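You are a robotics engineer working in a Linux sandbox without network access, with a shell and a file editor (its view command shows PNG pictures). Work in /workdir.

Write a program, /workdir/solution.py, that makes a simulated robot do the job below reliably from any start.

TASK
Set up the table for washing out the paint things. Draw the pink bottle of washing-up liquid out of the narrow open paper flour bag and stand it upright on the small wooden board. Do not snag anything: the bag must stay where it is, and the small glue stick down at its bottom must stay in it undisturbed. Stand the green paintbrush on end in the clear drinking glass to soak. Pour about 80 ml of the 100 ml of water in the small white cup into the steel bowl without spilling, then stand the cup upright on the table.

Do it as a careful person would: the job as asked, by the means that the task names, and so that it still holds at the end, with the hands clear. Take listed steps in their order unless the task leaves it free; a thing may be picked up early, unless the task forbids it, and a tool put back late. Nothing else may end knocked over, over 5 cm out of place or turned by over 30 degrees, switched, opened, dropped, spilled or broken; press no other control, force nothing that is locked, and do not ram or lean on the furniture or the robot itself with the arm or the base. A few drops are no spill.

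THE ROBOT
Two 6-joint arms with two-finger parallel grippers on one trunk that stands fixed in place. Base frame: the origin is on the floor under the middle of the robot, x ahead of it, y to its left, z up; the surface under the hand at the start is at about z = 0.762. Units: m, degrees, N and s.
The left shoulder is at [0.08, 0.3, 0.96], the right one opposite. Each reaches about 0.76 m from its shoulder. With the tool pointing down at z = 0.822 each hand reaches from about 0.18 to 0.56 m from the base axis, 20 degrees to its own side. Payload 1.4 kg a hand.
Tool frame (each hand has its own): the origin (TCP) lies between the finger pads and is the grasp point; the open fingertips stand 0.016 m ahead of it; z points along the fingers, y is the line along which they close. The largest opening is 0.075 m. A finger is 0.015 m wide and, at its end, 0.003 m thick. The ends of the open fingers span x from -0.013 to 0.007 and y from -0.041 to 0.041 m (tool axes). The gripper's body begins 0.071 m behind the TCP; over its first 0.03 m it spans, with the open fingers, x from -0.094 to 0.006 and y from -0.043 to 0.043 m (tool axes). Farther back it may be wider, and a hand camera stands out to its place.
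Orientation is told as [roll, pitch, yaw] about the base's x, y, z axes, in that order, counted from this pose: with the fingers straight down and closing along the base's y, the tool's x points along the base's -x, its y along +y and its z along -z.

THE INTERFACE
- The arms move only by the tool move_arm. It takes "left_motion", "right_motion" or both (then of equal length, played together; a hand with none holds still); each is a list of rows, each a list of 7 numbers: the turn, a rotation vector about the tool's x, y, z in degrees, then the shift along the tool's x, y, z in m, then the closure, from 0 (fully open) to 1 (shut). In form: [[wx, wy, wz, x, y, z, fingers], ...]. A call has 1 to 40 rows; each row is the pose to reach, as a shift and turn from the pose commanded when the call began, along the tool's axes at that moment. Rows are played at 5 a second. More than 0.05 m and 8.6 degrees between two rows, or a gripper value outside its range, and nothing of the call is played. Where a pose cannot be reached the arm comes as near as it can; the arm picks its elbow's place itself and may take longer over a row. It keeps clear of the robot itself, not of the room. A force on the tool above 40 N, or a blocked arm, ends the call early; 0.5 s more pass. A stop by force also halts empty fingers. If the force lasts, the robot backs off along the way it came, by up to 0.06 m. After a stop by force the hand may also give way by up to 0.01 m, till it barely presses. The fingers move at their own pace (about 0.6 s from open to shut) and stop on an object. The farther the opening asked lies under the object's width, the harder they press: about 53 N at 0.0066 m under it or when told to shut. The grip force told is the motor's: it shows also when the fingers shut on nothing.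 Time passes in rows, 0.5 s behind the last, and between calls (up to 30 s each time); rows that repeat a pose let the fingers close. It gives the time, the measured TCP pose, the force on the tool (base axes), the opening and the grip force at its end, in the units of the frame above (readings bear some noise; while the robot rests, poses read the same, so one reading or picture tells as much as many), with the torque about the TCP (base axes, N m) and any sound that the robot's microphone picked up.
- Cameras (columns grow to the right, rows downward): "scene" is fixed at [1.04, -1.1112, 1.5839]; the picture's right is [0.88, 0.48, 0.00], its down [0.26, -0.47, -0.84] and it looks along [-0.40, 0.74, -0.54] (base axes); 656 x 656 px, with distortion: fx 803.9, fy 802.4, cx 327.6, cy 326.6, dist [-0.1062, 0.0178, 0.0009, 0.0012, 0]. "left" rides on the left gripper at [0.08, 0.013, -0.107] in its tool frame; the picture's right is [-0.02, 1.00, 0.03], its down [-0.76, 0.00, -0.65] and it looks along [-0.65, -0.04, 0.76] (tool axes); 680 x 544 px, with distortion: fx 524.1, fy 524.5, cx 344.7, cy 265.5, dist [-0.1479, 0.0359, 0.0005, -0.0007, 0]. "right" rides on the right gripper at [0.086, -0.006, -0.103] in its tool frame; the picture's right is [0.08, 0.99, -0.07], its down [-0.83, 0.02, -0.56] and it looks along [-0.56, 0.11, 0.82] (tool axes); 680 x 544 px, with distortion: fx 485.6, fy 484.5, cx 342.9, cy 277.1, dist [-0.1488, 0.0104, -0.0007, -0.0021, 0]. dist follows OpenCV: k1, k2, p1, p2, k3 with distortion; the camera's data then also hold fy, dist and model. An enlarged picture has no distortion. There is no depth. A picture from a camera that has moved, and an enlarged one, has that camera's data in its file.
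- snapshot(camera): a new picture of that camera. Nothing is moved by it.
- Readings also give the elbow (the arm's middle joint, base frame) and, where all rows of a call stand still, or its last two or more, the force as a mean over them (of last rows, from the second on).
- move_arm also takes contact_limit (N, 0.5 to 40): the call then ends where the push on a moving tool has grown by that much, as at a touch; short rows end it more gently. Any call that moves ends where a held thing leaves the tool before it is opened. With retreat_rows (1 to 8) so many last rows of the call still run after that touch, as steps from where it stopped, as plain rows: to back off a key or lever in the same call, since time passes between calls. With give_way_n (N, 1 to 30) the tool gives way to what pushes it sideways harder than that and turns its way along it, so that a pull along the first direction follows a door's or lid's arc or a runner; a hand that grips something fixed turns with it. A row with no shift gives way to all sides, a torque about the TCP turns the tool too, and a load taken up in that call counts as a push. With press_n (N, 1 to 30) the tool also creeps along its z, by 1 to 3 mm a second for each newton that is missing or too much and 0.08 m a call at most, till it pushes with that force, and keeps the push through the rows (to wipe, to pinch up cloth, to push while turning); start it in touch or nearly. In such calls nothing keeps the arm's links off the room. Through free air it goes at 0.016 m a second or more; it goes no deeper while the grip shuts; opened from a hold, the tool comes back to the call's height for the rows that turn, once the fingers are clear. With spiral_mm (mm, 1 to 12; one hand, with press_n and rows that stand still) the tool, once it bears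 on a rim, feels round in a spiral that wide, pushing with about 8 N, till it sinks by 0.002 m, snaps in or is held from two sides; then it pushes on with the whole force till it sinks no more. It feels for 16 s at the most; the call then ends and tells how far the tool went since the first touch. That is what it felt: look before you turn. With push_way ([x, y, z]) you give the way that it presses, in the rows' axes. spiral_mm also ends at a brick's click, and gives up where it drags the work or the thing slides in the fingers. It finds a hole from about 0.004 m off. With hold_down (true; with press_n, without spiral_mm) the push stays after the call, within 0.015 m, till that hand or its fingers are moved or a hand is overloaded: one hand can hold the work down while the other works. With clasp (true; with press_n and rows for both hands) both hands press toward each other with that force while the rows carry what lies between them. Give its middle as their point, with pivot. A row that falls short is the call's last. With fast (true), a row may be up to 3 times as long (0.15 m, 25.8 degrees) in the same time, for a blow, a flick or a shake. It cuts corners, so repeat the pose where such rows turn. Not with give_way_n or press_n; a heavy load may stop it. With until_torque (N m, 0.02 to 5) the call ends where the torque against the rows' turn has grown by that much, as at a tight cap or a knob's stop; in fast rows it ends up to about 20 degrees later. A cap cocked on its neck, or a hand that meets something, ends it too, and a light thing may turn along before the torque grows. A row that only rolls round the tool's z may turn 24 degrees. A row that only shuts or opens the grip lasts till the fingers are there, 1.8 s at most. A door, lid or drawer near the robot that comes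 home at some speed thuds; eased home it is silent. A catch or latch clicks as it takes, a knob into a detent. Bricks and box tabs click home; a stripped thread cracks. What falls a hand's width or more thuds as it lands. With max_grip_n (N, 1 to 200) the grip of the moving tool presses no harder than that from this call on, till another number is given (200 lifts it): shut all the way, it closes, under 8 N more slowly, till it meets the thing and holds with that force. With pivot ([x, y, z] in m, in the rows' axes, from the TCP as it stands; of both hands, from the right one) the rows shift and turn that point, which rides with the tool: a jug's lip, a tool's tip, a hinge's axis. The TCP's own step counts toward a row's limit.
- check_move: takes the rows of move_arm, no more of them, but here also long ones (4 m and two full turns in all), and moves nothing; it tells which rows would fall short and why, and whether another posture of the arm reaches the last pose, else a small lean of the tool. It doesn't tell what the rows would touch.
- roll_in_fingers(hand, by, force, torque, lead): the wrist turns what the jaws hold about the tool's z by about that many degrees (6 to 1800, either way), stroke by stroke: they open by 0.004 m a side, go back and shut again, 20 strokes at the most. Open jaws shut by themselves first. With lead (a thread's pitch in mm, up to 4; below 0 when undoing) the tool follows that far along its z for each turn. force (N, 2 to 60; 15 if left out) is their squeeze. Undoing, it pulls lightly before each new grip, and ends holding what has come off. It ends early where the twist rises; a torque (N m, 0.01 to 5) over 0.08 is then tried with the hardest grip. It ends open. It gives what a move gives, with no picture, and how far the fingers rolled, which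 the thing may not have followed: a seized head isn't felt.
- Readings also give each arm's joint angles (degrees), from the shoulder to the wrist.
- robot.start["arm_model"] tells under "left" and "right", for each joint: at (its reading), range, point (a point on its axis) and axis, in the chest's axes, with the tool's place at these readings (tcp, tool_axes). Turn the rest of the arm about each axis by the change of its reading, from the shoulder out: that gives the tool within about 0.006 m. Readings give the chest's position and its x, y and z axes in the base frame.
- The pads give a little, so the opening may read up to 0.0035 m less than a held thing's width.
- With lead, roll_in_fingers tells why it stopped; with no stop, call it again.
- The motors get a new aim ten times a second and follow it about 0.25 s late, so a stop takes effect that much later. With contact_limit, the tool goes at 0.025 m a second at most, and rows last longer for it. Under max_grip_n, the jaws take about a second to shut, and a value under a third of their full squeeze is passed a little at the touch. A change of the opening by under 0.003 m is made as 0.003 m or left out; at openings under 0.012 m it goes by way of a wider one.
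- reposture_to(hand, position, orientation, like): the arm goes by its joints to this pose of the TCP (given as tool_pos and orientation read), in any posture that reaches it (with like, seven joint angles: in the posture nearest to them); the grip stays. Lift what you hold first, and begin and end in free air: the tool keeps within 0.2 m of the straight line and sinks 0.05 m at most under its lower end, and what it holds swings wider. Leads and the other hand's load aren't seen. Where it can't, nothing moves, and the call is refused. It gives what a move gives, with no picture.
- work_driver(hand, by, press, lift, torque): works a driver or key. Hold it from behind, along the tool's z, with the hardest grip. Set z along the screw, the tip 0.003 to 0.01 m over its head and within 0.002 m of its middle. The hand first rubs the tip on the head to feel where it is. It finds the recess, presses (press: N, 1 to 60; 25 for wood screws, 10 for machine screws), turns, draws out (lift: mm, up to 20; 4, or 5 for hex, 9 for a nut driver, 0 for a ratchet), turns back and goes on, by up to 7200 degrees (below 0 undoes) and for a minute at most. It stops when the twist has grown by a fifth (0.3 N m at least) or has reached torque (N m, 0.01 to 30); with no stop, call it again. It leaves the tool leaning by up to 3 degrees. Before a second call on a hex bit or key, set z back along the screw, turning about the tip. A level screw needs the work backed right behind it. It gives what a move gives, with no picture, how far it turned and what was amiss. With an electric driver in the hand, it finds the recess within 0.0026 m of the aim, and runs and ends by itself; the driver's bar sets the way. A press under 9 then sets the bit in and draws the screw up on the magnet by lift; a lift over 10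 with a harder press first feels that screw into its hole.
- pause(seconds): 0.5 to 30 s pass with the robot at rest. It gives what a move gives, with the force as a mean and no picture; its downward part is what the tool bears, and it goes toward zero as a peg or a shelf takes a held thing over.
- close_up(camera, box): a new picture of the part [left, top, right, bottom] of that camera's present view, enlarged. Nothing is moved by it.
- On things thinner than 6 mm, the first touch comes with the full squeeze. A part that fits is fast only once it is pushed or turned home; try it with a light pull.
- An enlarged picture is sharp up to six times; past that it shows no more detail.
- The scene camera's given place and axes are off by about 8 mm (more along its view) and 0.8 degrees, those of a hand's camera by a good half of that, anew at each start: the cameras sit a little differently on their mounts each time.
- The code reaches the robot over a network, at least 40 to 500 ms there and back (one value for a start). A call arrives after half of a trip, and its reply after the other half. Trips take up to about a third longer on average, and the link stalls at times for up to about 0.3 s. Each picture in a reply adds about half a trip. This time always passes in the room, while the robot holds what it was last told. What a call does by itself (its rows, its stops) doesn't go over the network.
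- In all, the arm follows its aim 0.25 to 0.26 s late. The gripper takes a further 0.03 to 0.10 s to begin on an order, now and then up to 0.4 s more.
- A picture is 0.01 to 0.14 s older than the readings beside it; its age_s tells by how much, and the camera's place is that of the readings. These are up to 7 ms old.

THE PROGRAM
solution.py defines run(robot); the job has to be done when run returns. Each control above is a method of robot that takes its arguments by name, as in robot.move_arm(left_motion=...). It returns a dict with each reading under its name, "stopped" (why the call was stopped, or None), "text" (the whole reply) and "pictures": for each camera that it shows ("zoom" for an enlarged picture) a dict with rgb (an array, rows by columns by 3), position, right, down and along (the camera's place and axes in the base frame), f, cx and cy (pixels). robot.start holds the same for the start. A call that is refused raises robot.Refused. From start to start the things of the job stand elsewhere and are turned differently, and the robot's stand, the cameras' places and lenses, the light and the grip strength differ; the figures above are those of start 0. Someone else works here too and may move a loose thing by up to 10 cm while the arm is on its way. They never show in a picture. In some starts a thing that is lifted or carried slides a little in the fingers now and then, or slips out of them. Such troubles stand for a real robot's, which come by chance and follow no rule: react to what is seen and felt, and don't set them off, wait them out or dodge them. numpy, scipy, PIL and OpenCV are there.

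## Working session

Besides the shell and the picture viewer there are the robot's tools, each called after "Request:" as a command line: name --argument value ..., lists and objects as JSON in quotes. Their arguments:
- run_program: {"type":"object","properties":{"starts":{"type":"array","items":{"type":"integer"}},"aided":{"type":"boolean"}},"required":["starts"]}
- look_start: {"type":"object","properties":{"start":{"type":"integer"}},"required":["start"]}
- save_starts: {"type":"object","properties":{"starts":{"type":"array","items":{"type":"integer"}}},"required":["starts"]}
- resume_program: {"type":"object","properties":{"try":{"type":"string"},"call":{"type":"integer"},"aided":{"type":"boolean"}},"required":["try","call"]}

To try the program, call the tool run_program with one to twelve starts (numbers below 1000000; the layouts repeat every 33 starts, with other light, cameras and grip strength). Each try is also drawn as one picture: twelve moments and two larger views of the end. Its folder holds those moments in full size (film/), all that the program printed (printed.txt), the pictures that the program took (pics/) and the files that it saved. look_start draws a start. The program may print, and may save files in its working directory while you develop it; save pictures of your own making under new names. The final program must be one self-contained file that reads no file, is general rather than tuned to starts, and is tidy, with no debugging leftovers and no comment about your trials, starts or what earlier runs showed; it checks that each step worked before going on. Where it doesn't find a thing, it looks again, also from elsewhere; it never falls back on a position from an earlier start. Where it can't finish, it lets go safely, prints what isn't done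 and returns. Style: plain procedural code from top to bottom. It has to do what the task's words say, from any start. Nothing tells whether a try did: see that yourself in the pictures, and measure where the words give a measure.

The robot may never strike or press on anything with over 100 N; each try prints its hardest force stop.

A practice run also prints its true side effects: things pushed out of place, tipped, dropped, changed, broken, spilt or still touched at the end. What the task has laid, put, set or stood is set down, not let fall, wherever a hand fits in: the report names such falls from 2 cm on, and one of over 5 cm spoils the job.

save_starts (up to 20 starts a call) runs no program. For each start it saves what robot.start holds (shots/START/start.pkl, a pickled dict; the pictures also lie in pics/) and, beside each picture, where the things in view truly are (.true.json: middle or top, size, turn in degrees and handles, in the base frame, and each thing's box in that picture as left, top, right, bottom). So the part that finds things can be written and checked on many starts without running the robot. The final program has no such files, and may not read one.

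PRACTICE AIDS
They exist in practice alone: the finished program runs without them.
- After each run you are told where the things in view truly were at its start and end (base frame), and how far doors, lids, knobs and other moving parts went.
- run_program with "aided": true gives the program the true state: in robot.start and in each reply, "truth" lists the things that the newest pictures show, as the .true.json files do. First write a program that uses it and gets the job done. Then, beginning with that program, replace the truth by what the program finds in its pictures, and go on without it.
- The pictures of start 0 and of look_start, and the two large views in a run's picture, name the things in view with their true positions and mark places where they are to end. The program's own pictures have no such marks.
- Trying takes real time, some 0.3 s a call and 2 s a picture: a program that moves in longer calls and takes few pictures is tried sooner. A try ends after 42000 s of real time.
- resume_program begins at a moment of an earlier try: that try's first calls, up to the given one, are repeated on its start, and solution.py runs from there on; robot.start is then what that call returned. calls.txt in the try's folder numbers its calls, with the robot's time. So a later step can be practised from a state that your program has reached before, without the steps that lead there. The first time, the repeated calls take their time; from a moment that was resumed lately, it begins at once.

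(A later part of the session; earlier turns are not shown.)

View /workdir/v/m0.jpg

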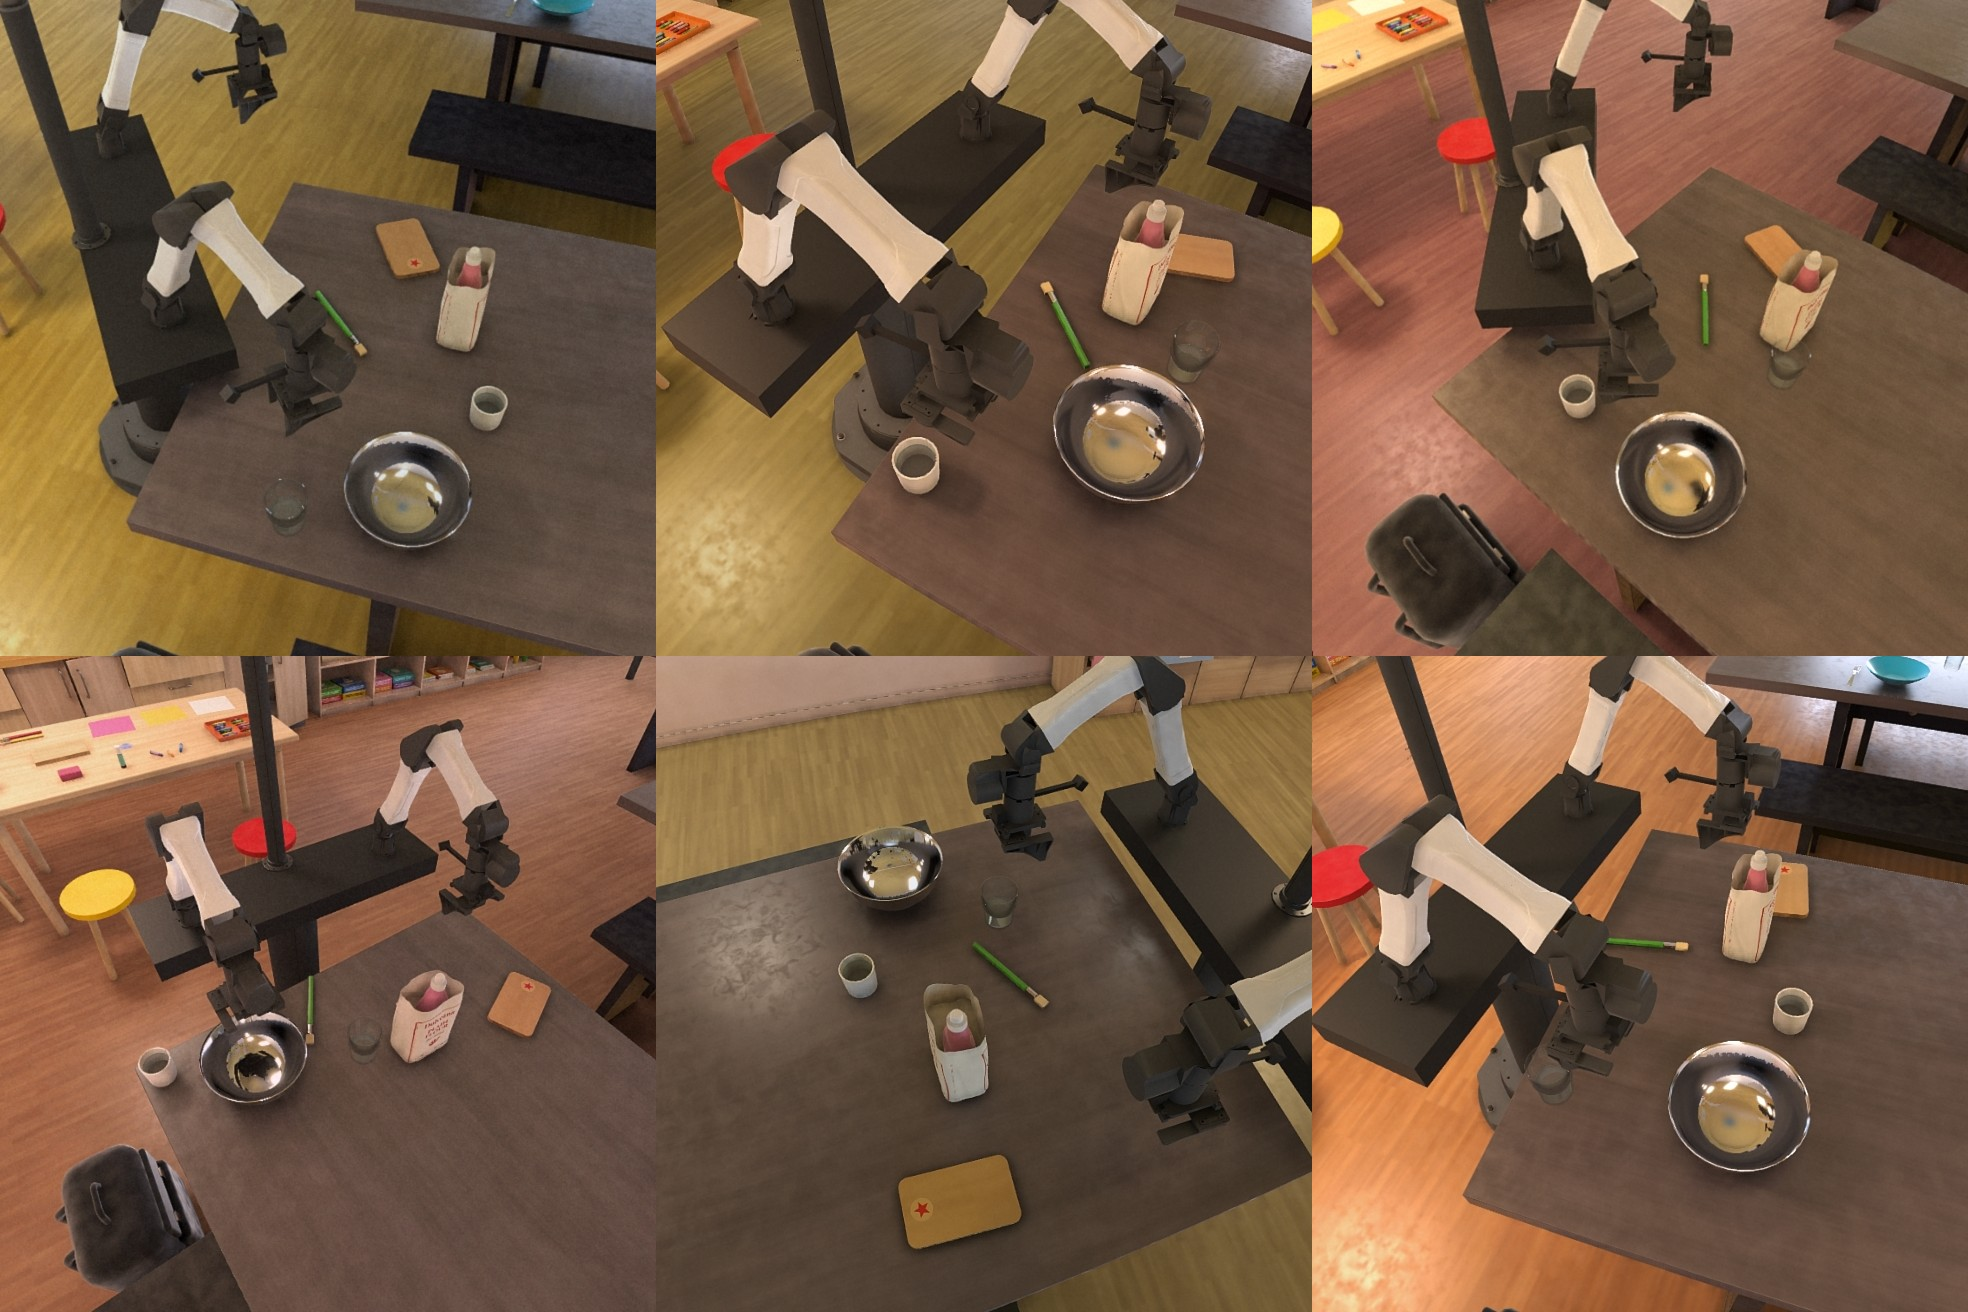

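```bash
cd /workdir; python3 -c "
from PIL import Image
W=Image.new('RGB',(500*4,500*3))
for i in range(12):
    W.paste(Image.open(f'shots/{i+7}/pics/000_scene.png').resize((500,500),Image.LANCZOS),(500*(i%4),500*(i//4)))
W.save('v/m1.jpg',quality=90)
import json
for s in range(20):
    j=json.load(open(f'shots/{s}/pics/000_scene.json')); 
    import pickle
    d=pickle.load(open(f'shots/{s}/start.pkl','rb'))
    print(s,j['position'],j['along'],j['f'],d['pictures']['scene']['rgb'].shape,d['left_tool_pos'],d['right_tool_pos'],d['chest position'], d['pictures']['left']['f'],d['pictures']['right']['f'],d['pictures']['left']['rgb'].shape)
"
```

```text
0 [1.04, -1.1112, 1.5839] [-0.4003, 0.7406, -0.5397] 803.9 (656, 656, 3) [0.3981, 0.2995, 0.8851] [0.3981, -0.2987, 0.8846] [0.0003, -0.0001, 0.96] 524.1 485.6 (544, 680, 3)
1 [0.0117, -1.3352, 1.9727] [0.2301, 0.5864, -0.7766] 737.2 (656, 656, 3) [0.397, 0.3004, 0.8849] [0.188, -0.6268, 0.8814] [0.0001, 0.0, 0.9599] 496.0 492.9 (544, 680, 3)
2 [0.7003, -0.6224, 1.6032] [-0.3478, 0.5392, -0.767] 591.2 (656, 656, 3) [0.3969, 0.3003, 0.8852] [0.3972, -0.2992, 0.8842] [0.0, 0.0, 0.9601] 538.7 503.2 (544, 680, 3)
3 [0.2397, -1.1137, 1.686] [0.0365, 0.5852, -0.8101] 515.3 (656, 656, 3) [0.3975, 0.2996, 0.8847] [0.1882, -0.6272, 0.8817] [0.0001, 0.0001, 0.9599] 457.1 471.8 (544, 680, 3)
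4 [1.0213, -0.4329, 1.6699] [-0.5314, 0.3182, -0.7851] 455.0 (656, 656, 3) [0.3925, 0.2985, 0.8908] [0.3984, -0.3027, 0.8846] [0.0001, 0.0, 0.96] 477.6 489.2 (544, 680, 3)
5 [0.795, 0.47, 1.7001] [-0.1966, -0.5102, -0.8373] 563.6 (656, 656, 3) [0.3969, 0.2971, 0.8851] [0.3967, -0.3029, 0.8845] [-0.0001, 0.0, 0.9601] 547.3 447.2 (544, 680, 3)
6 [0.7274, -0.682, 1.6322] [-0.2532, 0.5812, -0.7734] 556.7 (656, 656, 3) [0.3962, 0.2974, 0.8877] [0.395, -0.2995, 0.8841] [0.0001, -0.0001, 0.96] 513.0 482.4 (544, 680, 3)
7 [1.1496, -0.2125, 1.6804] [-0.5186, 0.2059, -0.8298] 615.2 (656, 656, 3) [0.3972, 0.3017, 0.8858] [0.3968, -0.3004, 0.8849] [-0.0, 0.0001, 0.9601] 515.2 468.8 (544, 680, 3)
8 [1.0559, -0.792, 1.985] [-0.3867, 0.4553, -0.802] 656.1 (656, 656, 3) [0.3976, 0.3001, 0.885] [0.3968, -0.2986, 0.8833] [-0.0, 0.0, 0.9601] 445.3 503.8 (544, 680, 3)
9 [0.8462, 0.5675, 1.7377] [-0.2939, -0.5123, -0.807] 630.7 (656, 656, 3) [0.3985, 0.2983, 0.8855] [0.3974, -0.2996, 0.8843] [-0.0, -0.0001, 0.9602] 493.9 471.1 (544, 680, 3)
10 [1.2504, -1.2042, 1.9728] [-0.4712, 0.6141, -0.6331] 812.0 (656, 656, 3) [0.3962, 0.3012, 0.8851] [0.3965, -0.303, 0.8844] [-0.0001, 0.0, 0.9599] 489.0 464.9 (544, 680, 3)
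11 [0.5769, -1.0552, 1.717] [-0.119, 0.7805, -0.6138] 719.6 (656, 656, 3) [0.3975, 0.298, 0.8852] [0.3973, -0.2992, 0.884] [-0.0001, -0.0, 0.96] 458.2 507.2 (544, 680, 3)
12 [-0.2077, -0.9345, 1.4785] [0.4924, 0.6121, -0.6188] 601.4 (656, 656, 3) [0.3977, 0.3004, 0.8853] [0.3071, -0.2988, 0.8841] [0.0002, 0.0, 0.9601] 476.9 503.2 (544, 680, 3)
13 [1.4008, 0.4461, 1.7516] [-0.6175, -0.3833, -0.6869] 787.7 (656, 656, 3) [0.3982, 0.2991, 0.8856] [0.3982, -0.2998, 0.8845] [-0.0001, 0.0003, 0.96] 525.4 533.3 (544, 680, 3)
14 [0.824, 0.4898, 1.6638] [-0.4142, -0.5132, -0.7518] 532.9 (656, 656, 3) [0.3988, 0.3002, 0.8851] [0.3955, -0.3033, 0.8843] [-0.0001, 0.0, 0.9599] 559.4 559.0 (544, 680, 3)
15 [1.4643, -0.7925, 1.6069] [-0.6881, 0.4734, -0.55] 803.9 (656, 656, 3) [0.3994, 0.3008, 0.8857] [0.398, -0.2987, 0.8842] [-0.0, -0.0002, 0.96] 473.3 530.5 (544, 680, 3)
16 [0.8866, 0.5019, 1.7432] [-0.3622, -0.4346, -0.8245] 539.4 (656, 656, 3) [0.3967, 0.3008, 0.8858] [0.3969, -0.2993, 0.8847] [0.0001, 0.0001, 0.9601] 457.4 475.9 (544, 680, 3)
17 [0.8449, 0.6356, 1.6308] [-0.2811, -0.5954, -0.7527] 594.8 (656, 656, 3) [0.3976, 0.3007, 0.8851] [0.3979, -0.3028, 0.8844] [0.0, -0.0, 0.9601] 541.0 494.4 (544, 680, 3)
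18 [1.3004, -1.0636, 2.0494] [-0.4328, 0.6134, -0.6606] 812.0 (656, 656, 3) [0.3974, 0.2976, 0.8865] [0.3978, -0.2999, 0.8852] [-0.0001, -0.0001, 0.96] 456.6 501.0 (544, 680, 3)
19 [0.6803, -0.7603, 1.7322] [-0.1713, 0.5321, -0.8292] 516.7 (656, 656, 3) [0.3977, 0.3, 0.8849] [0.3993, -0.2998, 0.8844] [0.0, 0.0001, 0.9598] 543.0 460.8 (544, 680, 3)
```

View /workdir/v/m1.jpg

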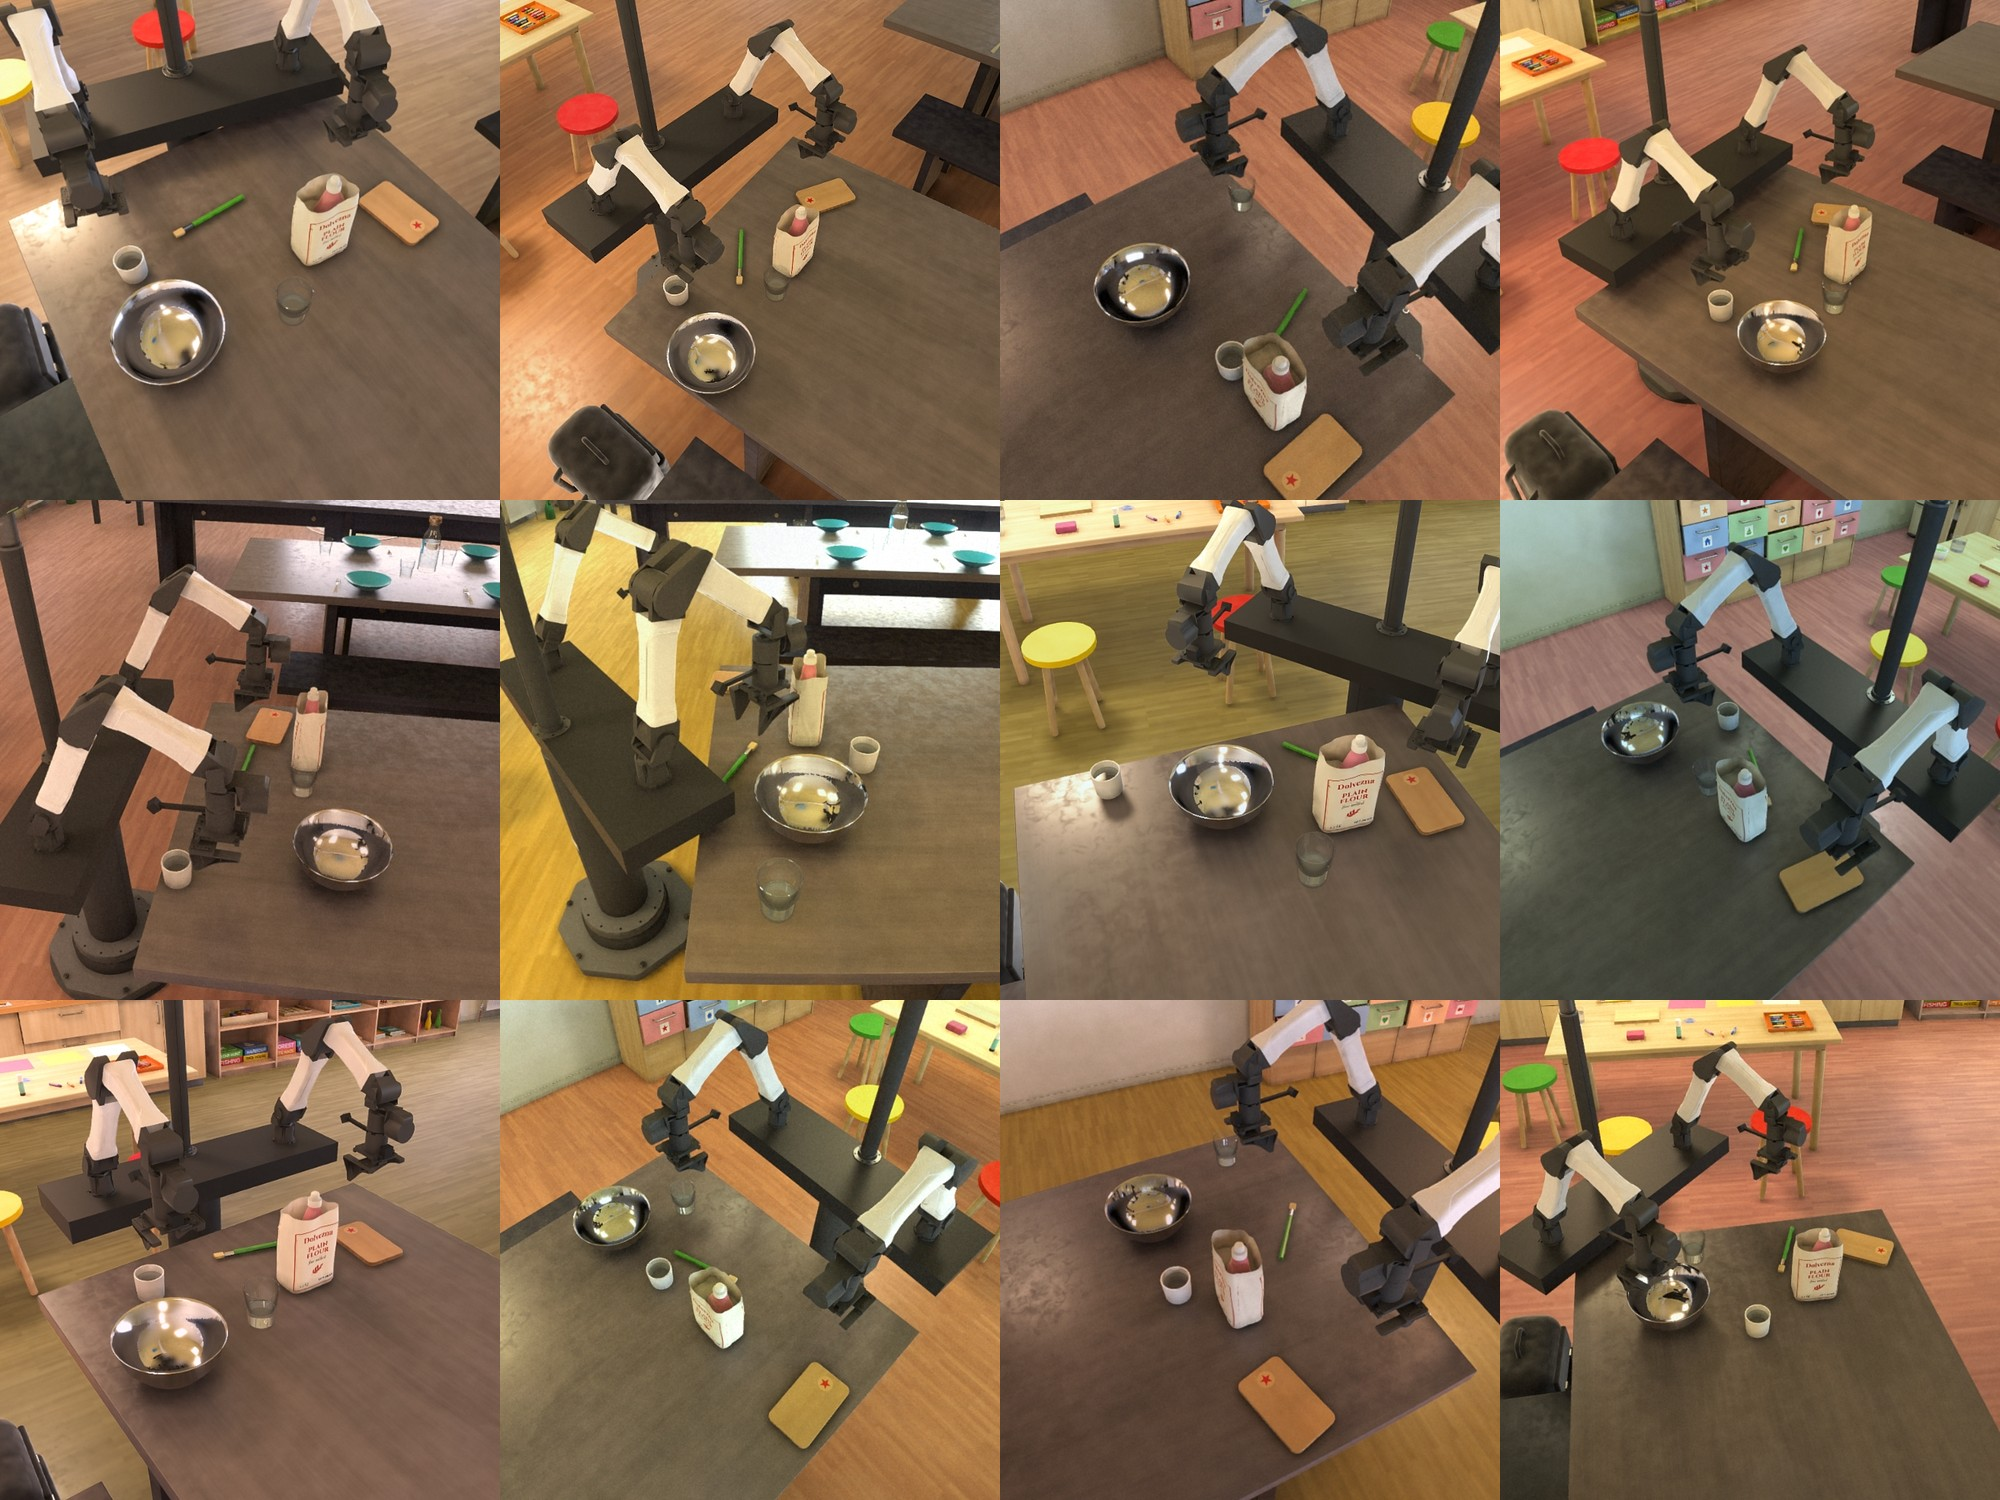

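Request:
save_starts --starts '[20,21,22,23,24,25,26,27,28,29,30,31,32,33,38,71]'

```text
shots/20: start.pkl, pics/000_scene.true.json, pics/000_right.true.json, pics/000_left.true.json
shots/21: start.pkl, pics/000_scene.true.json, pics/000_right.true.json, pics/000_left.true.json
shots/22: start.pkl, pics/000_scene.true.json, pics/000_right.true.json, pics/000_left.true.json
shots/23: start.pkl, pics/000_scene.true.json, pics/000_right.true.json, pics/000_left.true.json
shots/24: start.pkl, pics/000_scene.true.json, pics/000_right.true.json, pics/000_left.true.json
shots/25: start.pkl, pics/000_scene.true.json, pics/000_right.true.json, pics/000_left.true.json
shots/26: start.pkl, pics/000_scene.true.json, pics/000_right.true.json, pics/000_left.true.json
shots/27: start.pkl, pics/000_scene.true.json, pics/000_right.true.json, pics/000_left.true.json
shots/28: start.pkl, pics/000_scene.true.json, pics/000_right.true.json, pics/000_left.true.json
shots/29: start.pkl, pics/000_scene.true.json, pics/000_right.true.json, pics/000_left.true.json
shots/30: start.pkl, pics/000_scene.true.json, pics/000_right.true.json, pics/000_left.true.json
shots/31: start.pkl, pics/000_scene.true.json, pics/000_right.true.json, pics/000_left.true.json
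shots/32: start.pkl, pics/000_scene.true.json, pics/000_right.true.json, pics/000_left.true.json
shots/33: start.pkl, pics/000_scene.true.json, pics/000_right.true.json, pics/000_left.true.json
shots/38: start.pkl, pics/000_scene.true.json, pics/000_right.true.json, pics/000_left.true.json
shots/71: start.pkl, pics/000_scene.true.json, pics/000_right.true.json, pics/000_left.true.json
```

```bash
cd /workdir; cat > tab.py <<'E'
import json,sys,glob
import numpy as np
names={"washing-up liquid":'bottle',"breakfast board":'board',"paintbrush":'brush',"glass":'glass',"paint cup":'cup',"steel bowl":'bowl',"bag of flour":'bag'}
def truth(s):
    T={}
    for c in ('scene','left','right'):
        for x in json.load(open(f'/workdir/shots/{s}/pics/000_{c}.true.json'))['things']:
            if 'centre' in x: T[names.get(x['name'],x['name'])]=x
    return T
ss=sorted(int(p.split('/')[-1]) for p in glob.glob('/workdir/shots/*'))
if __name__=='__main__':
  for s in ss:
    T=truth(s); o=f'{s:3d} '
    for n in ['bottle','board','brush','glass','cup','bowl']:
        if n not in T: o+=f'{n} none'.ljust(24); continue
        c=T[n]['centre']; o+=f"{n[:3]} {c[0]:.2f},{c[1]:5.2f} L{100*np.hypot(c[0]-.06,c[1]-.3)-2:.0f} R{100*np.hypot(c[0]-.06,c[1]+.3)-2:.0f} |"
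    print(o, [n for n in T if n not in names.values()], T['cup']['size'] if s>32 else '')
E
python3 tab.py
```

```text
  0 bot 0.63, 0.03 L61 R63 |boa 0.72, 0.24 L65 R83 |bru 0.44,-0.11 L54 R41 |gla 0.42,-0.30 L68 R34 |cup 0.65,-0.13 L71 R60 |bow 0.79,-0.27 L91 R71 | [] 
  1 bot 0.65,-0.48 L96 R60 |boa 0.64,-0.22 L76 R57 |bru 0.41,-0.37 L74 R33 |gla 0.14,-0.77 L105 R46 |cup 0.58,-0.71 L111 R64 |bow 0.35,-0.83 L114 R58 | [] 
  2 bot 0.53, 0.14 L47 R62 |boa 0.58, 0.30 L50 R77 |bru 0.45, 0.01 L47 R48 |gla 0.67, 0.03 L65 R67 |cup 0.40,-0.37 L73 R33 |bow 0.65,-0.17 L73 R58 | [] 
  3 bot 0.60,-0.43 L89 R53 |boa 0.62,-0.21 L74 R55 |bru 0.41,-0.38 L74 R34 |gla 0.55,-0.57 L97 R53 |cup 0.13,-0.60 L89 R29 |bow 0.31,-0.79 L109 R53 | [] 
  4 bot 0.62, 0.04 L60 R64 |boa 0.67, 0.30 L59 R84 |bru 0.41,-0.15 L55 R36 |gla 0.58,-0.11 L64 R54 |cup 0.40,-0.51 L86 R38 |bow 0.51,-0.33 L75 R43 | [] 
  5 bot 0.69, 0.08 L65 R72 |boa 0.77, 0.28 L69 R90 |bru 0.54,-0.09 L60 R50 |gla 0.50,-0.23 L67 R43 |cup 0.81,-0.18 L87 R75 |bow 0.69,-0.39 L91 R61 | [] 
  6 bot 0.55, 0.15 L49 R64 |boa 0.58, 0.33 L50 R79 |bru 0.34, 0.04 L37 R42 |gla 0.36,-0.33 L68 R28 |cup 0.69,-0.03 L69 R66 |bow 0.66,-0.27 L81 R58 | [] 
  7 bot 0.60, 0.16 L54 R69 |boa 0.59, 0.37 L51 R83 |bru 0.42,-0.07 L50 R41 |glass none              cup 0.51,-0.28 L71 R43 |bow 0.72,-0.24 L84 R64 | [] 
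  8 bot 0.59,-0.01 L59 R58 |boa 0.51, 0.26 L43 R70 |bru 0.46,-0.12 L56 R42 |gla 0.62,-0.15 L70 R56 |cup 0.41,-0.34 L71 R34 |bow 0.64,-0.43 L91 R57 | [] 
  9 bot 0.62, 0.28 L54 R78 |boa 0.61, 0.41 L55 R88 |bru 0.49, 0.11 L45 R58 |gla 0.40,-0.26 L63 R32 |cup 0.65, 0.15 L59 R73 |bow 0.75,-0.10 L78 R69 | [] 
 10 bot 0.62, 0.07 L58 R65 |boa 0.46, 0.28 L38 R68 |bru 0.45, 0.05 L44 R50 |gla 0.67,-0.10 L71 R62 |cup 0.43,-0.30 L69 R36 |bow 0.65,-0.33 L84 R57 | [] 
 11 bot 0.61, 0.22 L53 R74 |boa 0.49, 0.35 L41 R76 |bru 0.44, 0.14 L39 R56 |gla 0.60, 0.06 L57 R63 |cup 0.34,-0.28 L62 R26 |bow 0.70,-0.20 L79 R62 | [] 
 12 bot 0.50,-0.28 L71 R42 |boa 0.51, 0.00 L52 R53 |bru 0.27,-0.30 L61 R19 |gla 0.10,-0.64 L92 R32 |cup 0.51,-0.47 L87 R46 |bow 0.28,-0.52 L83 R29 | [] 
 13 bot 0.58, 0.17 L51 R68 |boa 0.45, 0.29 L37 R69 |bru 0.46, 0.04 L46 R50 |gla 0.76, 0.17 L69 R83 |cup 0.79,-0.33 L94 R71 |bow 0.70,-0.08 L72 R66 | [] 
 14 bot 0.51, 0.06 L49 R56 |boa 0.46, 0.29 L38 R69 |bru 0.39,-0.04 L46 R40 |gla 0.52,-0.09 L59 R49 |cup 0.34,-0.27 L61 R26 |bow 0.59,-0.34 L81 R51 | [] 
 15 bot 0.58,-0.01 L58 R57 |boa 0.54, 0.20 L47 R67 |bru 0.40,-0.05 L47 R40 |gla 0.65,-0.20 L75 R57 |cup 0.42,-0.35 L72 R34 |bow 0.66,-0.42 L92 R59 | [] 
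 16 bot 0.64, 0.14 L58 R71 |boa 0.60, 0.41 L53 R87 |bru 0.56,-0.04 L59 R54 |gla 0.48,-0.25 L68 R40 |cup 0.68,-0.09 L71 R63 |bow 0.69,-0.31 L85 R61 | [] 
 17 bot 0.65, 0.10 L60 R69 |boa 0.66, 0.34 L58 R85 |bru 0.44,-0.08 L51 R42 |gla 0.47,-0.41 L80 R41 |cup 0.76,-0.01 L75 R74 |bow 0.75,-0.24 L86 R68 | [] 
 18 bot 0.77, 0.04 L73 R76 |boa 0.79, 0.27 L71 R90 |bru 0.60, 0.13 L55 R67 |gla 0.39,-0.06 L47 R39 |cup 0.70,-0.18 L78 R63 |bow 0.48,-0.27 L68 R40 | [] 
 19 bot 0.59,-0.02 L60 R58 |boa 0.43, 0.20 L36 R60 |bru 0.52,-0.17 L64 R46 |gla 0.69,-0.10 L73 R65 |cup 0.36,-0.38 L72 R29 |bow 0.63,-0.45 L92 R57 | [] 
 20 bot 0.64, 0.05 L61 R66 |boa 0.70, 0.23 L62 R81 |bru 0.43,-0.12 L54 R39 |gla 0.61,-0.08 L65 R57 |cup 0.40,-0.45 L80 R35 |bow 0.72,-0.37 L92 R64 | [] 
 21 bot 0.68, 0.03 L65 R68 |boa 0.74, 0.32 L66 R90 |bru 0.51,-0.12 L60 R47 |gla 0.44,-0.31 L70 R36 |cup 0.70,-0.18 L78 R63 |bow 0.72,-0.38 L93 R65 | [] 
 22 bot 0.59, 0.16 L53 R68 |boa 0.60, 0.37 L52 R84 |bru 0.38,-0.09 L49 R36 |gla 0.57,-0.01 L58 R56 |cup 0.44,-0.27 L66 R36 |bow 0.70,-0.25 L83 R62 | [] 
 23 bot 0.61,-0.01 L61 R60 |boa 0.60, 0.13 L55 R67 |bru 0.50,-0.21 L65 R42 |gla 0.41,-0.42 L78 R35 |cup 0.66,-0.18 L75 R59 |bow 0.67,-0.41 L91 R60 | [] 
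 24 bot 0.55,-0.04 L58 R54 |boa 0.39, 0.16 L33 R55 |bru 0.35,-0.06 L44 R36 |gla 0.57,-0.21 L70 R50 |cup 0.38,-0.49 L83 R35 |bow 0.63,-0.41 L89 R56 | [] 
 25 bot 0.60, 0.10 L56 R66 |boa 0.71, 0.28 L63 R84 |bru 0.41, 0.03 L43 R46 |gla 0.71, 0.01 L69 R71 |cup 0.33,-0.39 L72 R26 |bow 0.64,-0.33 L84 R56 | [] 
 26 bot 0.69, 0.09 L64 R72 |boa 0.57, 0.30 L49 R77 |bru 0.44, 0.06 L43 R50 |gla 0.73,-0.07 L75 R69 |cup 0.38,-0.35 L71 R30 |bow 0.68,-0.30 L84 R60 | [] 
 27 bot 0.55, 0.10 L51 R61 |boa 0.41, 0.26 L33 R63 |bru 0.44, 0.03 L44 R48 |gla 0.35,-0.25 L60 R27 |cup 0.69, 0.03 L66 R69 |bow 0.65,-0.31 L83 R57 | [] 
 28 bot 0.57, 0.02 L56 R58 |boa 0.42, 0.26 L34 R64 |bru 0.45,-0.25 L65 R37 |gla 0.71,-0.11 L75 R66 |cup 0.41,-0.47 L83 R37 |bow 0.72,-0.35 L91 R64 | [] 
 29 bot 0.64, 0.02 L62 R64 |boa 0.63, 0.20 L56 R73 |bru 0.45,-0.13 L56 R41 |gla 0.75,-0.06 L75 R71 |cup 0.57,-0.43 L87 R50 |bow 0.83,-0.32 L97 R75 | [] 
 30 bot 0.55, 0.28 L47 R74 |boa 0.41, 0.42 L35 R78 |bru 0.35, 0.08 L35 R46 |gla 0.68, 0.14 L62 R74 |cup 0.42,-0.18 L58 R36 |bow 0.62,-0.12 L68 R57 | [] 
 31 bot 0.61, 0.22 L53 R74 |boa 0.69, 0.39 L61 R91 |bru 0.48, 0.24 L40 R66 |gla 0.51,-0.23 L67 R43 |cup 0.69, 0.07 L65 R71 |bow 0.73,-0.19 L81 R66 | [] 
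 32 bot 0.59, 0.01 L58 R59 |boa 0.68, 0.27 L60 R82 |bru 0.36,-0.16 L53 R31 |gla 0.72,-0.07 L74 R68 |cup 0.35,-0.53 L85 R35 |bow 0.70,-0.43 L95 R63 | [] 
 33 bot 0.63, 0.03 L61 R63 |boa 0.72, 0.24 L65 R83 |bru 0.44,-0.11 L54 R41 |gla 0.42,-0.30 L68 R34 |cup 0.65,-0.13 L71 R60 |bow 0.79,-0.27 L91 R71 | [] [0.068, 0.068, 0.06]
 38 bot 0.69, 0.08 L65 R72 |boa 0.77, 0.28 L69 R90 |bru 0.54,-0.09 L60 R50 |gla 0.50,-0.23 L67 R43 |cup 0.81,-0.18 L87 R75 |bow 0.69,-0.39 L91 R61 | [] [0.068, 0.068, 0.06]
 71 bot 0.69, 0.08 L65 R72 |boa 0.77, 0.28 L69 R90 |bru 0.54,-0.09 L60 R50 |gla 0.50,-0.23 L67 R43 |cup 0.81,-0.18 L87 R75 |bow 0.69,-0.39 L91 R61 | [] [0.068, 0.068, 0.06]
```

```bash
cd /workdir; cat > solution.py <<'E'
import numpy as np, pickle, time
def show(r):
    print({k:v for k,v in r.items() if k not in ('pictures','text','arm_model','truth')}); print('TEXT',r['text']); print('PICS',{c:(p['rgb'].shape,list(p.keys())) for c,p in r.get('pictures',{}).items()}); print()
def run(robot):
    print([m for m in dir(robot) if not m.startswith('_')])
    print(robot.start['truth'])
    for box in ([380,220,500,380],[370,340,450,420],[190,340,280,430],[235,300,365,400],[140,170,320,370],[330,60,480,230],[370,370,550,520],[410,225,460,285]):
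        t=time.time(); r=robot.close_up(camera='scene',box=box); print(time.time()-t)
    show(r)
    print({k:v for k,v in r['pictures']['zoom'].items() if k!='rgb'})
    rows=[[0,0,0,0,0,-0.03*i,0] for i in range(1,7)]
    show(robot.check_move(left_motion=rows,right_motion=rows))
    t=time.time(); r=robot.move_arm(left_motion=rows,right_motion=rows); print(time.time()-t); show(r)
    t=time.time(); r=robot.move_arm(left_motion=[[0,0,0,0,0,0.03*i,1] for i in range(1,9)]); print(time.time()-t); show(r)
    t=time.time(); r=robot.move_arm(left_motion=[[0,0,0,0,0,0.005*i,1] for i in range(1,16)],contact_limit=8); print(time.time()-t); show(r)
    show(robot.pause(seconds=1))
    show(robot.check_move(left_motion=[[0,0,0,0,0,0,1]]))
    show(robot.check_move(left_motion=[[0,0,0,-0.5,0,0,1]]))
    t=time.time(); r=robot.move_arm(left_motion=[[0,0,0,0,0,-0.025*i,1] for i in range(1,5)]); print(time.time()-t); show(r)
    t=time.time(); r=robot.reposture_to(hand='left',position=[0.45,0.2,1.15],orientation=[0,-20,-20]); print(time.time()-t); show(r)
    t=time.time(); r=robot.snapshot(camera='left'); print(time.time()-t); show(r)
E
```

```text
(no output)
```

Request:
run_program --starts '[0]' --aided true

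```text
start 0: the program crashed; ended at 11 s after 17 calls; force stops 0; side effects: none; picture: runs/003_start0/film.png
truly, at the start (base frame, m): washing-up liquid middle [0.626, 0.025, 0.878], turned -85.0 degrees; breakfast board middle [0.724, 0.238, 0.768], turned -26.0 degrees; paintbrush middle [0.442, -0.113, 0.769], turned -154.0 degrees; glass top [0.419, -0.296, 0.771], turned 50.0 degrees; paint cup middle [0.652, -0.131, 0.792], turned -92.0 degrees; steel bowl middle [0.794, -0.268, 0.808], turned -100.0 degrees; glass middle [0.419, -0.296, 0.81], turned 50.0 degrees; bag of flour middle [0.628, 0.01, 0.856], turned -85.0 degrees
truly, at the end (base frame, m): washing-up liquid middle [0.626, 0.025, 0.878], turned -85.0 degrees; breakfast board middle [0.724, 0.238, 0.768], turned -26.0 degrees; paintbrush middle [0.442, -0.113, 0.769], turned -154.0 degrees; glass top [0.419, -0.296, 0.771], turned 50.0 degrees; paint cup middle [0.652, -0.131, 0.792], turned -92.0 degrees; steel bowl middle [0.794, -0.268, 0.808], turned -100.0 degrees; glass middle [0.419, -0.296, 0.81], turned 50.0 degrees; bag of flour middle [0.628, 0.01, 0.856], turned -85.0 degrees
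e that pose from this posture; short by 0.35 m and 0.0 degrees; no clear posture reaches the last pose from here)
PICS {}

1.7591209411621094
{'stopped': None, 'time': 10.9, 'left_tool_pos': [0.4011, 0.2986, 0.8705], 'left_orientation': [0.4, -0.1, -0.6], 'left_force': [0.5, 0.0, -2.0], 'left_moment': [-0.02, -0.02, -0.01], 'left_finger_gap': 0.0, 'left_finger_force': 40.9, 'left_joint angles': [0.4, 28.4, 0.0, 94.1, 57.3, 90.4, -0.2], 'left_elbow': [0.2059, 0.299, 1.1919], 'right_tool_pos': [0.3993, -0.2984, 1.011], 'right_orientation': [0.3, -0.8, 0.3], 'right_force': [-1.5, -0.5, -1.7], 'right_moment': [0.0, -0.02, -0.04], 'right_finger_gap': 0.0751, 'right_finger_force': 0.2, 'right_joint angles': [0.1, 25.4, 0.0, 66.1, 87.6, 89.7, -0.2], 'right_elbow': [0.1929, -0.2998, 1.198], "left joints allow a turn about the tool's z of": [120.0, -120.0], 'chest position': [0.0003, -0.0001, 0.96], 'chest axes': [[1.0, 0.0, 0.0], [0.0, 1.0, 0.0], [0.0, 0.0, 1.0]]}
TEXT time: 10.9
left_tool_pos: [0.4011, 0.2986, 0.8705]
left_orientation: [0.4, -0.1, -0.6]
left_force: [0.5, 0.0, -2.0]
left_moment: [-0.02, -0.02, -0.01]
left_finger_gap: 0.0
left_finger_force: 40.9
left_joint angles: [0.4, 28.4, 0.0, 94.1, 57.3, 90.4, -0.2]
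left_elbow: [0.2059, 0.299, 1.1919]
right_tool_pos: [0.3993, -0.2984, 1.011]
right_orientation: [0.3, -0.8, 0.3]
right_force: [-1.5, -0.5, -1.7]
right_moment: [0.0, -0.02, -0.04]
right_finger_gap: 0.0751
right_finger_force: 0.2
right_joint angles: [0.1, 25.4, 0.0, 66.1, 87.6, 89.7, -0.2]
right_elbow: [0.1929, -0.2998, 1.198]
left joints allow a turn about the tool's z of: [120.0, -120.0]
chest position: [0.0003, -0.0001, 0.96]
chest axes: [[1.0, 0.0, 0.0], [0.0, 1.0, 0.0], [0.0, 0.0, 1.0]]
PICS {}

Traceback (most recent call last):
  File "solution.py", line 20, in run
    t=time.time(); r=robot.reposture_to(hand='left',position=[0.45,0.2,1.15],orientation=[0,-20,-20]); print(time.time()-t); show(r)
                     ~~~~~~~~~~~~~~~~~~^^^^^^^^^^^^^^^^^^^^^^^^^^^^^^^^^^^^^^^^^^^^^^^^^^^^^^^^^^^^^^
Refused: it found no way there; nothing moved
```

```bash
cd /workdir; ls -R runs/003_start0 | head -60; cat runs/003_start0/calls.txt; grep -v '^left_\|^right_\|^chest' runs/003_start0/printed.txt | cut -c1-700 | head -60
```

```text
runs/003_start0:
calls.txt
film
film.png
pics
printed.txt
solution.py

runs/003_start0/film:
00_0s.png
01_0s.png
02_6s.png
03_6s.png
04_6s.png
05_6s.png
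06_11s.png
07_11s.png
08_11s.png
09_11s.png
10_11s.png
11_11s.png

runs/003_start0/pics:
000_left.json
000_left.png
000_right.json
000_right.png
000_scene.json
000_scene.png
001_zoom.json
001_zoom.png
002_zoom.json
002_zoom.png
003_zoom.json
003_zoom.png
004_zoom.json
004_zoom.png
005_zoom.json
005_zoom.png
006_zoom.json
006_zoom.png
007_zoom.json
007_zoom.png
008_zoom.json
008_zoom.png
1 0.1 s close_up
2 0.3 s close_up
3 0.6 s close_up
4 0.8 s close_up
5 1.1 s close_up
6 1.3 s close_up
7 1.6 s close_up
8 1.8 s close_up
9 2.0 s check_move
10 3.7 s move_arm
11 6.0 s move_arm
12 7.5 s move_arm
13 9.2 s pause
14 9.3 s check_move
15 9.5 s check_move
16 10.9 s move_arm
['Refused', 'start']
[{'name': 'washing-up liquid', 'centre': [0.626, 0.025, 0.878], 'size': [0.078, 0.05, 0.225], 'yaw': -85.0, 'tilt': 0, 'foot_top_z': [0.765, 0.99]}, {'name': 'breakfast board', 'centre': [0.724, 0.238, 0.768], 'size': [0.11, 0.18, 0.012], 'yaw': -26.0, 'tilt': 0, 'foot_top_z': [0.762, 0.774]}, {'name': 'paintbrush', 'centre': [0.442, -0.113, 0.769], 'size': [0.202, 0.018, 0.013], 'yaw': -154.0, 'tilt': 0, 'foot_top_z': [0.762, 0.775]}, {'name': 'glass', 'top': [0.419, -0.296, 0.771], 'size': [0.04, 0.04], 'yaw': 50.0}, {'name': 'paint cup', 'centre': [0.652, -0.131, 0.792], 'size': [0.068, 0.068, 0.06], 'yaw': -92.0, 'tilt': 0, 'foot_top_z': [0.762, 0.822]}, {'name': 'steel bowl', 'centre': 
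0.9506139755249023
1.0754034519195557
1.0126440525054932
1.0157630443572998
1.051809310913086
1.078824758529663
1.0984063148498535
1.0393502712249756
{'stopped': None, '10.83 times; it has an f, cx and cy of its own': ''}
TEXT 10.83 times; it has an f, cx and cy of its own
PICS {'zoom': ((656, 656, 3), ['position', 'right', 'down', 'along', 'f', 'cx', 'cy', 'age_s', 'rgb'])}

{'position': array([ 1.04  , -1.1112,  1.5839]), 'right': array([0.8797, 0.4755, 0.    ]), 'down': array([ 0.2566, -0.4748, -0.8418]), 'along': array([-0.4003,  0.7406, -0.5397]), 'f': 8703.7, 'cx': -838.4, 'cy': 1107.6, 'age_s': 0.096}
{'stopped': None, 'left hand would fall short': 'row 5, 6 (row 5: joint 4 at its end (1 is at the shoulder); short by 0.023 m and 0.0 degrees; no clear posture reaches the last pose from here; it does with the tool turned by [0.0, -15.0, 0.0] degrees about the base axes)', 'right hand would fall short': 'row 5, 6 (row 5: joint 4 at its end (1 is at the shoulder); short by 0.021 m and 0.0 degrees; no clear posture reaches the last pose from here; it does with the tool turned by [0.0, -15.0, 0.0] degrees about the base axes)'}
TEXT left hand would fall short: row 5, 6 (row 5: joint 4 at its end (1 is at the shoulder); short by 0.023 m and 0.0 degrees; no clear posture reaches the last pose from here; it does with the tool turned by [0.0, -15.0, 0.0] degrees about the base axes)
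right hand would fall short: row 5, 6 (row 5: joint 4 at its end (1 is at the shoulder); short by 0.021 m and 0.0 degrees; no clear posture reaches the last pose from here; it does with the tool turned by [0.0, -15.0, 0.0] degrees about the base axes)
PICS {}

2.3174257278442383
{'stopped': None, 'time': 3.7, 'left_tool_pos': [0.3981, 0.2994, 1.0113], 'left_orientation': [0.4, -1.3, -0.6], 'left_force': [-5.1, 1.4, -2.2], 'left_moment': [0.0, -0.11, 0.0], 'left_finger_gap': 0.0751, 'left_finger_force': 0.2, 'left_joint angles': [0.3, 24.7, 0.0, 67.0, 87.0, 90.3, -0.3], 'left_elbow': [0.1899, 0.299, 1.2], 'left hand out of reach, approached as far as the arm can': 'row 5 (row 5: joint 4 at its end (1 is at the shoulder); short by 0.024 m and 0.0 degrees)', 'right_tool_pos': [0.3995, -0.2985, 1.0111], 'right_orientation': [0.3, -0.9, 0.3], 'right_force': [1.0, -0.6, 2.1], 'right_moment': [-0.02, 0.02, 0.0], 'right_finger_gap': 0.0751, 'right_finger_force': 0.1, 'right
TEXT time: 3.7
left hand out of reach, approached as far as the arm can: row 5 (row 5: joint 4 at its end (1 is at the shoulder); short by 0.024 m and 0.0 degrees)
right hand out of reach, approached as far as the arm can: row 5 (row 5: joint 4 at its end (1 is at the shoulder); short by 0.023 m and 0.0 degrees)
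left joints allow a turn about the tool's z of: [120.0, -120.0]
right joints allow a turn about the tool's z of: [120.0, -120.0]
PICS {}

3.057990074157715
{'stopped': None, 'time': 6.0, 'left_tool_pos': [0.4045, 0.3, 0.7772], 'left_orientation': [0.4, -1.1, -0.5], 'left_force': [0.1, -1.1, 4.9], 'left_moment': [-0.06, -0.04, 0.04], 'left_finger_gap': 0.0, 'left_finger_force': 40.8, 'left_joint angles': [0.2, 37.7, 0.0, 102.7, 38.4, 90.4, -0.3], 'left_elbow': [0.2411, 0.2991, 1.169], 'right_tool_pos': [0.3994, -0.2985, 1.0111], 'right_orientation': [0.3, -0.9, 0.3], 'right_force': [0.9, -0.1, 0.7], 'right_moment': [0.0, 0.0, 0.01], 'right_finger_gap': 0.0751, 'right_finger_force': 0.0, 'right_joint angles': [0.1, 25.4, 0.0, 66.1, 87.6, 89.7, -0.2], 'right_elbow': [0.1929, -0.2998, 1.198], "left joints allow a turn about the tool's z of": [120.0
TEXT time: 6.0
left joints allow a turn about the tool's z of: [120.0, -120.0]
PICS {}

2.245009660720825
{'stopped': "stopped in row 4 (left hand): the force on the tool changed by as much as was asked; the commanded pose now lies on the row's line, as far along as the tool got", 'time': 7.5, 'left_tool_pos': [0.404, 0.2995, 0.778], 'left_orientation': [0.4, -0.9, -0.5], 'left_force': [0.1, -0.6, 1.0], 'left_moment': [0.02, 0.03, 0.02], 'left_finger_gap': 0.0, 'left_finger_force': 40.4, 'left_joint angles': [0.3, 37.6, 0.0, 102.6, 38.8, 90.4, -0.3], 'left_elbow': [0.2411, 0.2991, 1.169], 'right_tool_pos': [0.3993, -0.2984, 1.011], 'right_orientation': [0.3, -0.8, 0.3], 'right_force': [-1.4, 0.4, -1.4], 'right_moment': [-0.04, -0.01, -0.03], 'right_finger_gap': 0.0751, 'right_finger_force': 0.0,
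TEXT time: 7.5
left joints allow a turn about the tool's z of: [120.0, -120.0]
stopped in row 4 (left hand): the force on the tool changed by as much as was asked; the commanded pose now lies on the row's line, as far along as the tool got
PICS {}

{'stopped': None, 'time': 9.2, 'left_tool_pos': [0.4045, 0.2995, 0.778], 'left_orientation': [0.4, -1.1, -0.6], 'left_force': [0.1, 0.8, 0.7], 'left_mean force': [0.32, -0.07, 0.74], 'left_moment': [0.02, 0.09, 0.02], 'left_finger_gap': 0.0, 'left_finger_force': 41.0, 'left_joint angles': [0.3, 37.6, 0.0, 102.6, 38.7, 90.4, -0.3], 'left_elbow': [0.2411, 0.2991, 1.169], 'right_tool_pos': [0.3993, -0.2984, 1.011], 'right_orientation': [0.3, -0.8, 0.3], 'right_force': [-1.6, -0.3, -0.6], 'right_mean force': [-1.84, 0.29, -0.93], 'right_moment': [0.03, -0.02, -0.04], 'right_finger_gap': 0.0751, 'right_finger_force': 0.1, 'right_joint angles': [0.1, 25.4, 0.0, 66.1, 87.6, 89.7, -0.2], 'right_elbo
TEXT time: 9.2
PICS {}

{'stopped': None, 'every row is in reach': ''}
TEXT every row is in reach
PICS {}

{'stopped': None, 'left hand would fall short': "row 1 (row 1: the arm can't take that pose from this posture; short by 0.35 m and 0.0 degrees; no clear posture reaches the last pose from here)"}
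TEXT left hand would fall short: row 1 (row 1: the arm can't take that pose from this posture; short by 0.35 m and 0.0 degrees; no clear posture reaches the last pose from here)
PICS {}

1.7591209411621094
{'stopped': None, 'time': 10.9, 'left_tool_pos': [0.4011, 0.2986, 0.8705], 'left_orientation': [0.4, -0.1, -0.6], 'left_force': [0.5, 0.0, -2.0], 'left_moment': [-0.02, -0.02, -0.01], 'left_finger_gap': 0.0, 'left_finger_force': 40.9, 'left_joint angles': [0.4, 28.4, 0.0, 94.1, 57.3, 90.4, -0.2], 'left_elbow': [0.2059, 0.299, 1.1919], 'right_tool_pos': [0.3993, -0.2984, 1.011], 'right_orientation': [0.3, -0.8, 0.3], 'right_force': [-1.5, -0.5, -1.7], 'right_moment': [0.0, -0.02, -0.04], 'right_finger_gap': 0.0751, 'right_finger_force': 0.2, 'right_joint angles': [0.1, 25.4, 0.0, 66.1, 87.6, 89.7, -0.2], 'right_elbow': [0.1929, -0.2998, 1.198], "left joints allow a turn about the tool's z of"
TEXT time: 10.9
left joints allow a turn about the tool's z of: [120.0, -120.0]
PICS {}
```

```bash
cd /workdir; cat > mont.py <<'E'
import sys
from PIL import Image, ImageDraw
def mont(files,out,cols=4,w=490,label=True):
    ims=[Image.open(f).convert('RGB') if isinstance(f,str) else Image.fromarray(f) for f in files]
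    ims=[i.resize((w,round(i.height*w/i.width)),Image.LANCZOS) for i in ims]
    h=max(i.height for i in ims); rows=(len(ims)+cols-1)//cols
    W=Image.new('RGB',(w*min(cols,len(ims)),h*rows))
    for k,i in enumerate(ims):
        if label: ImageDraw.Draw(i).text((3,3),files[k][-32:] if isinstance(files[k],str) else str(k),fill=(0,255,255))
        W.paste(i,(w*(k%cols),h*(k//cols)))
    W.save(out,quality=90)
if __name__=='__main__': mont(sys.argv[3:],'v/m.jpg',int(sys.argv[1]),int(sys.argv[2]))
E
python3 mont.py 4 490 runs/003_start0/pics/00[1-8]_zoom.png
```

```text
(no output)
```

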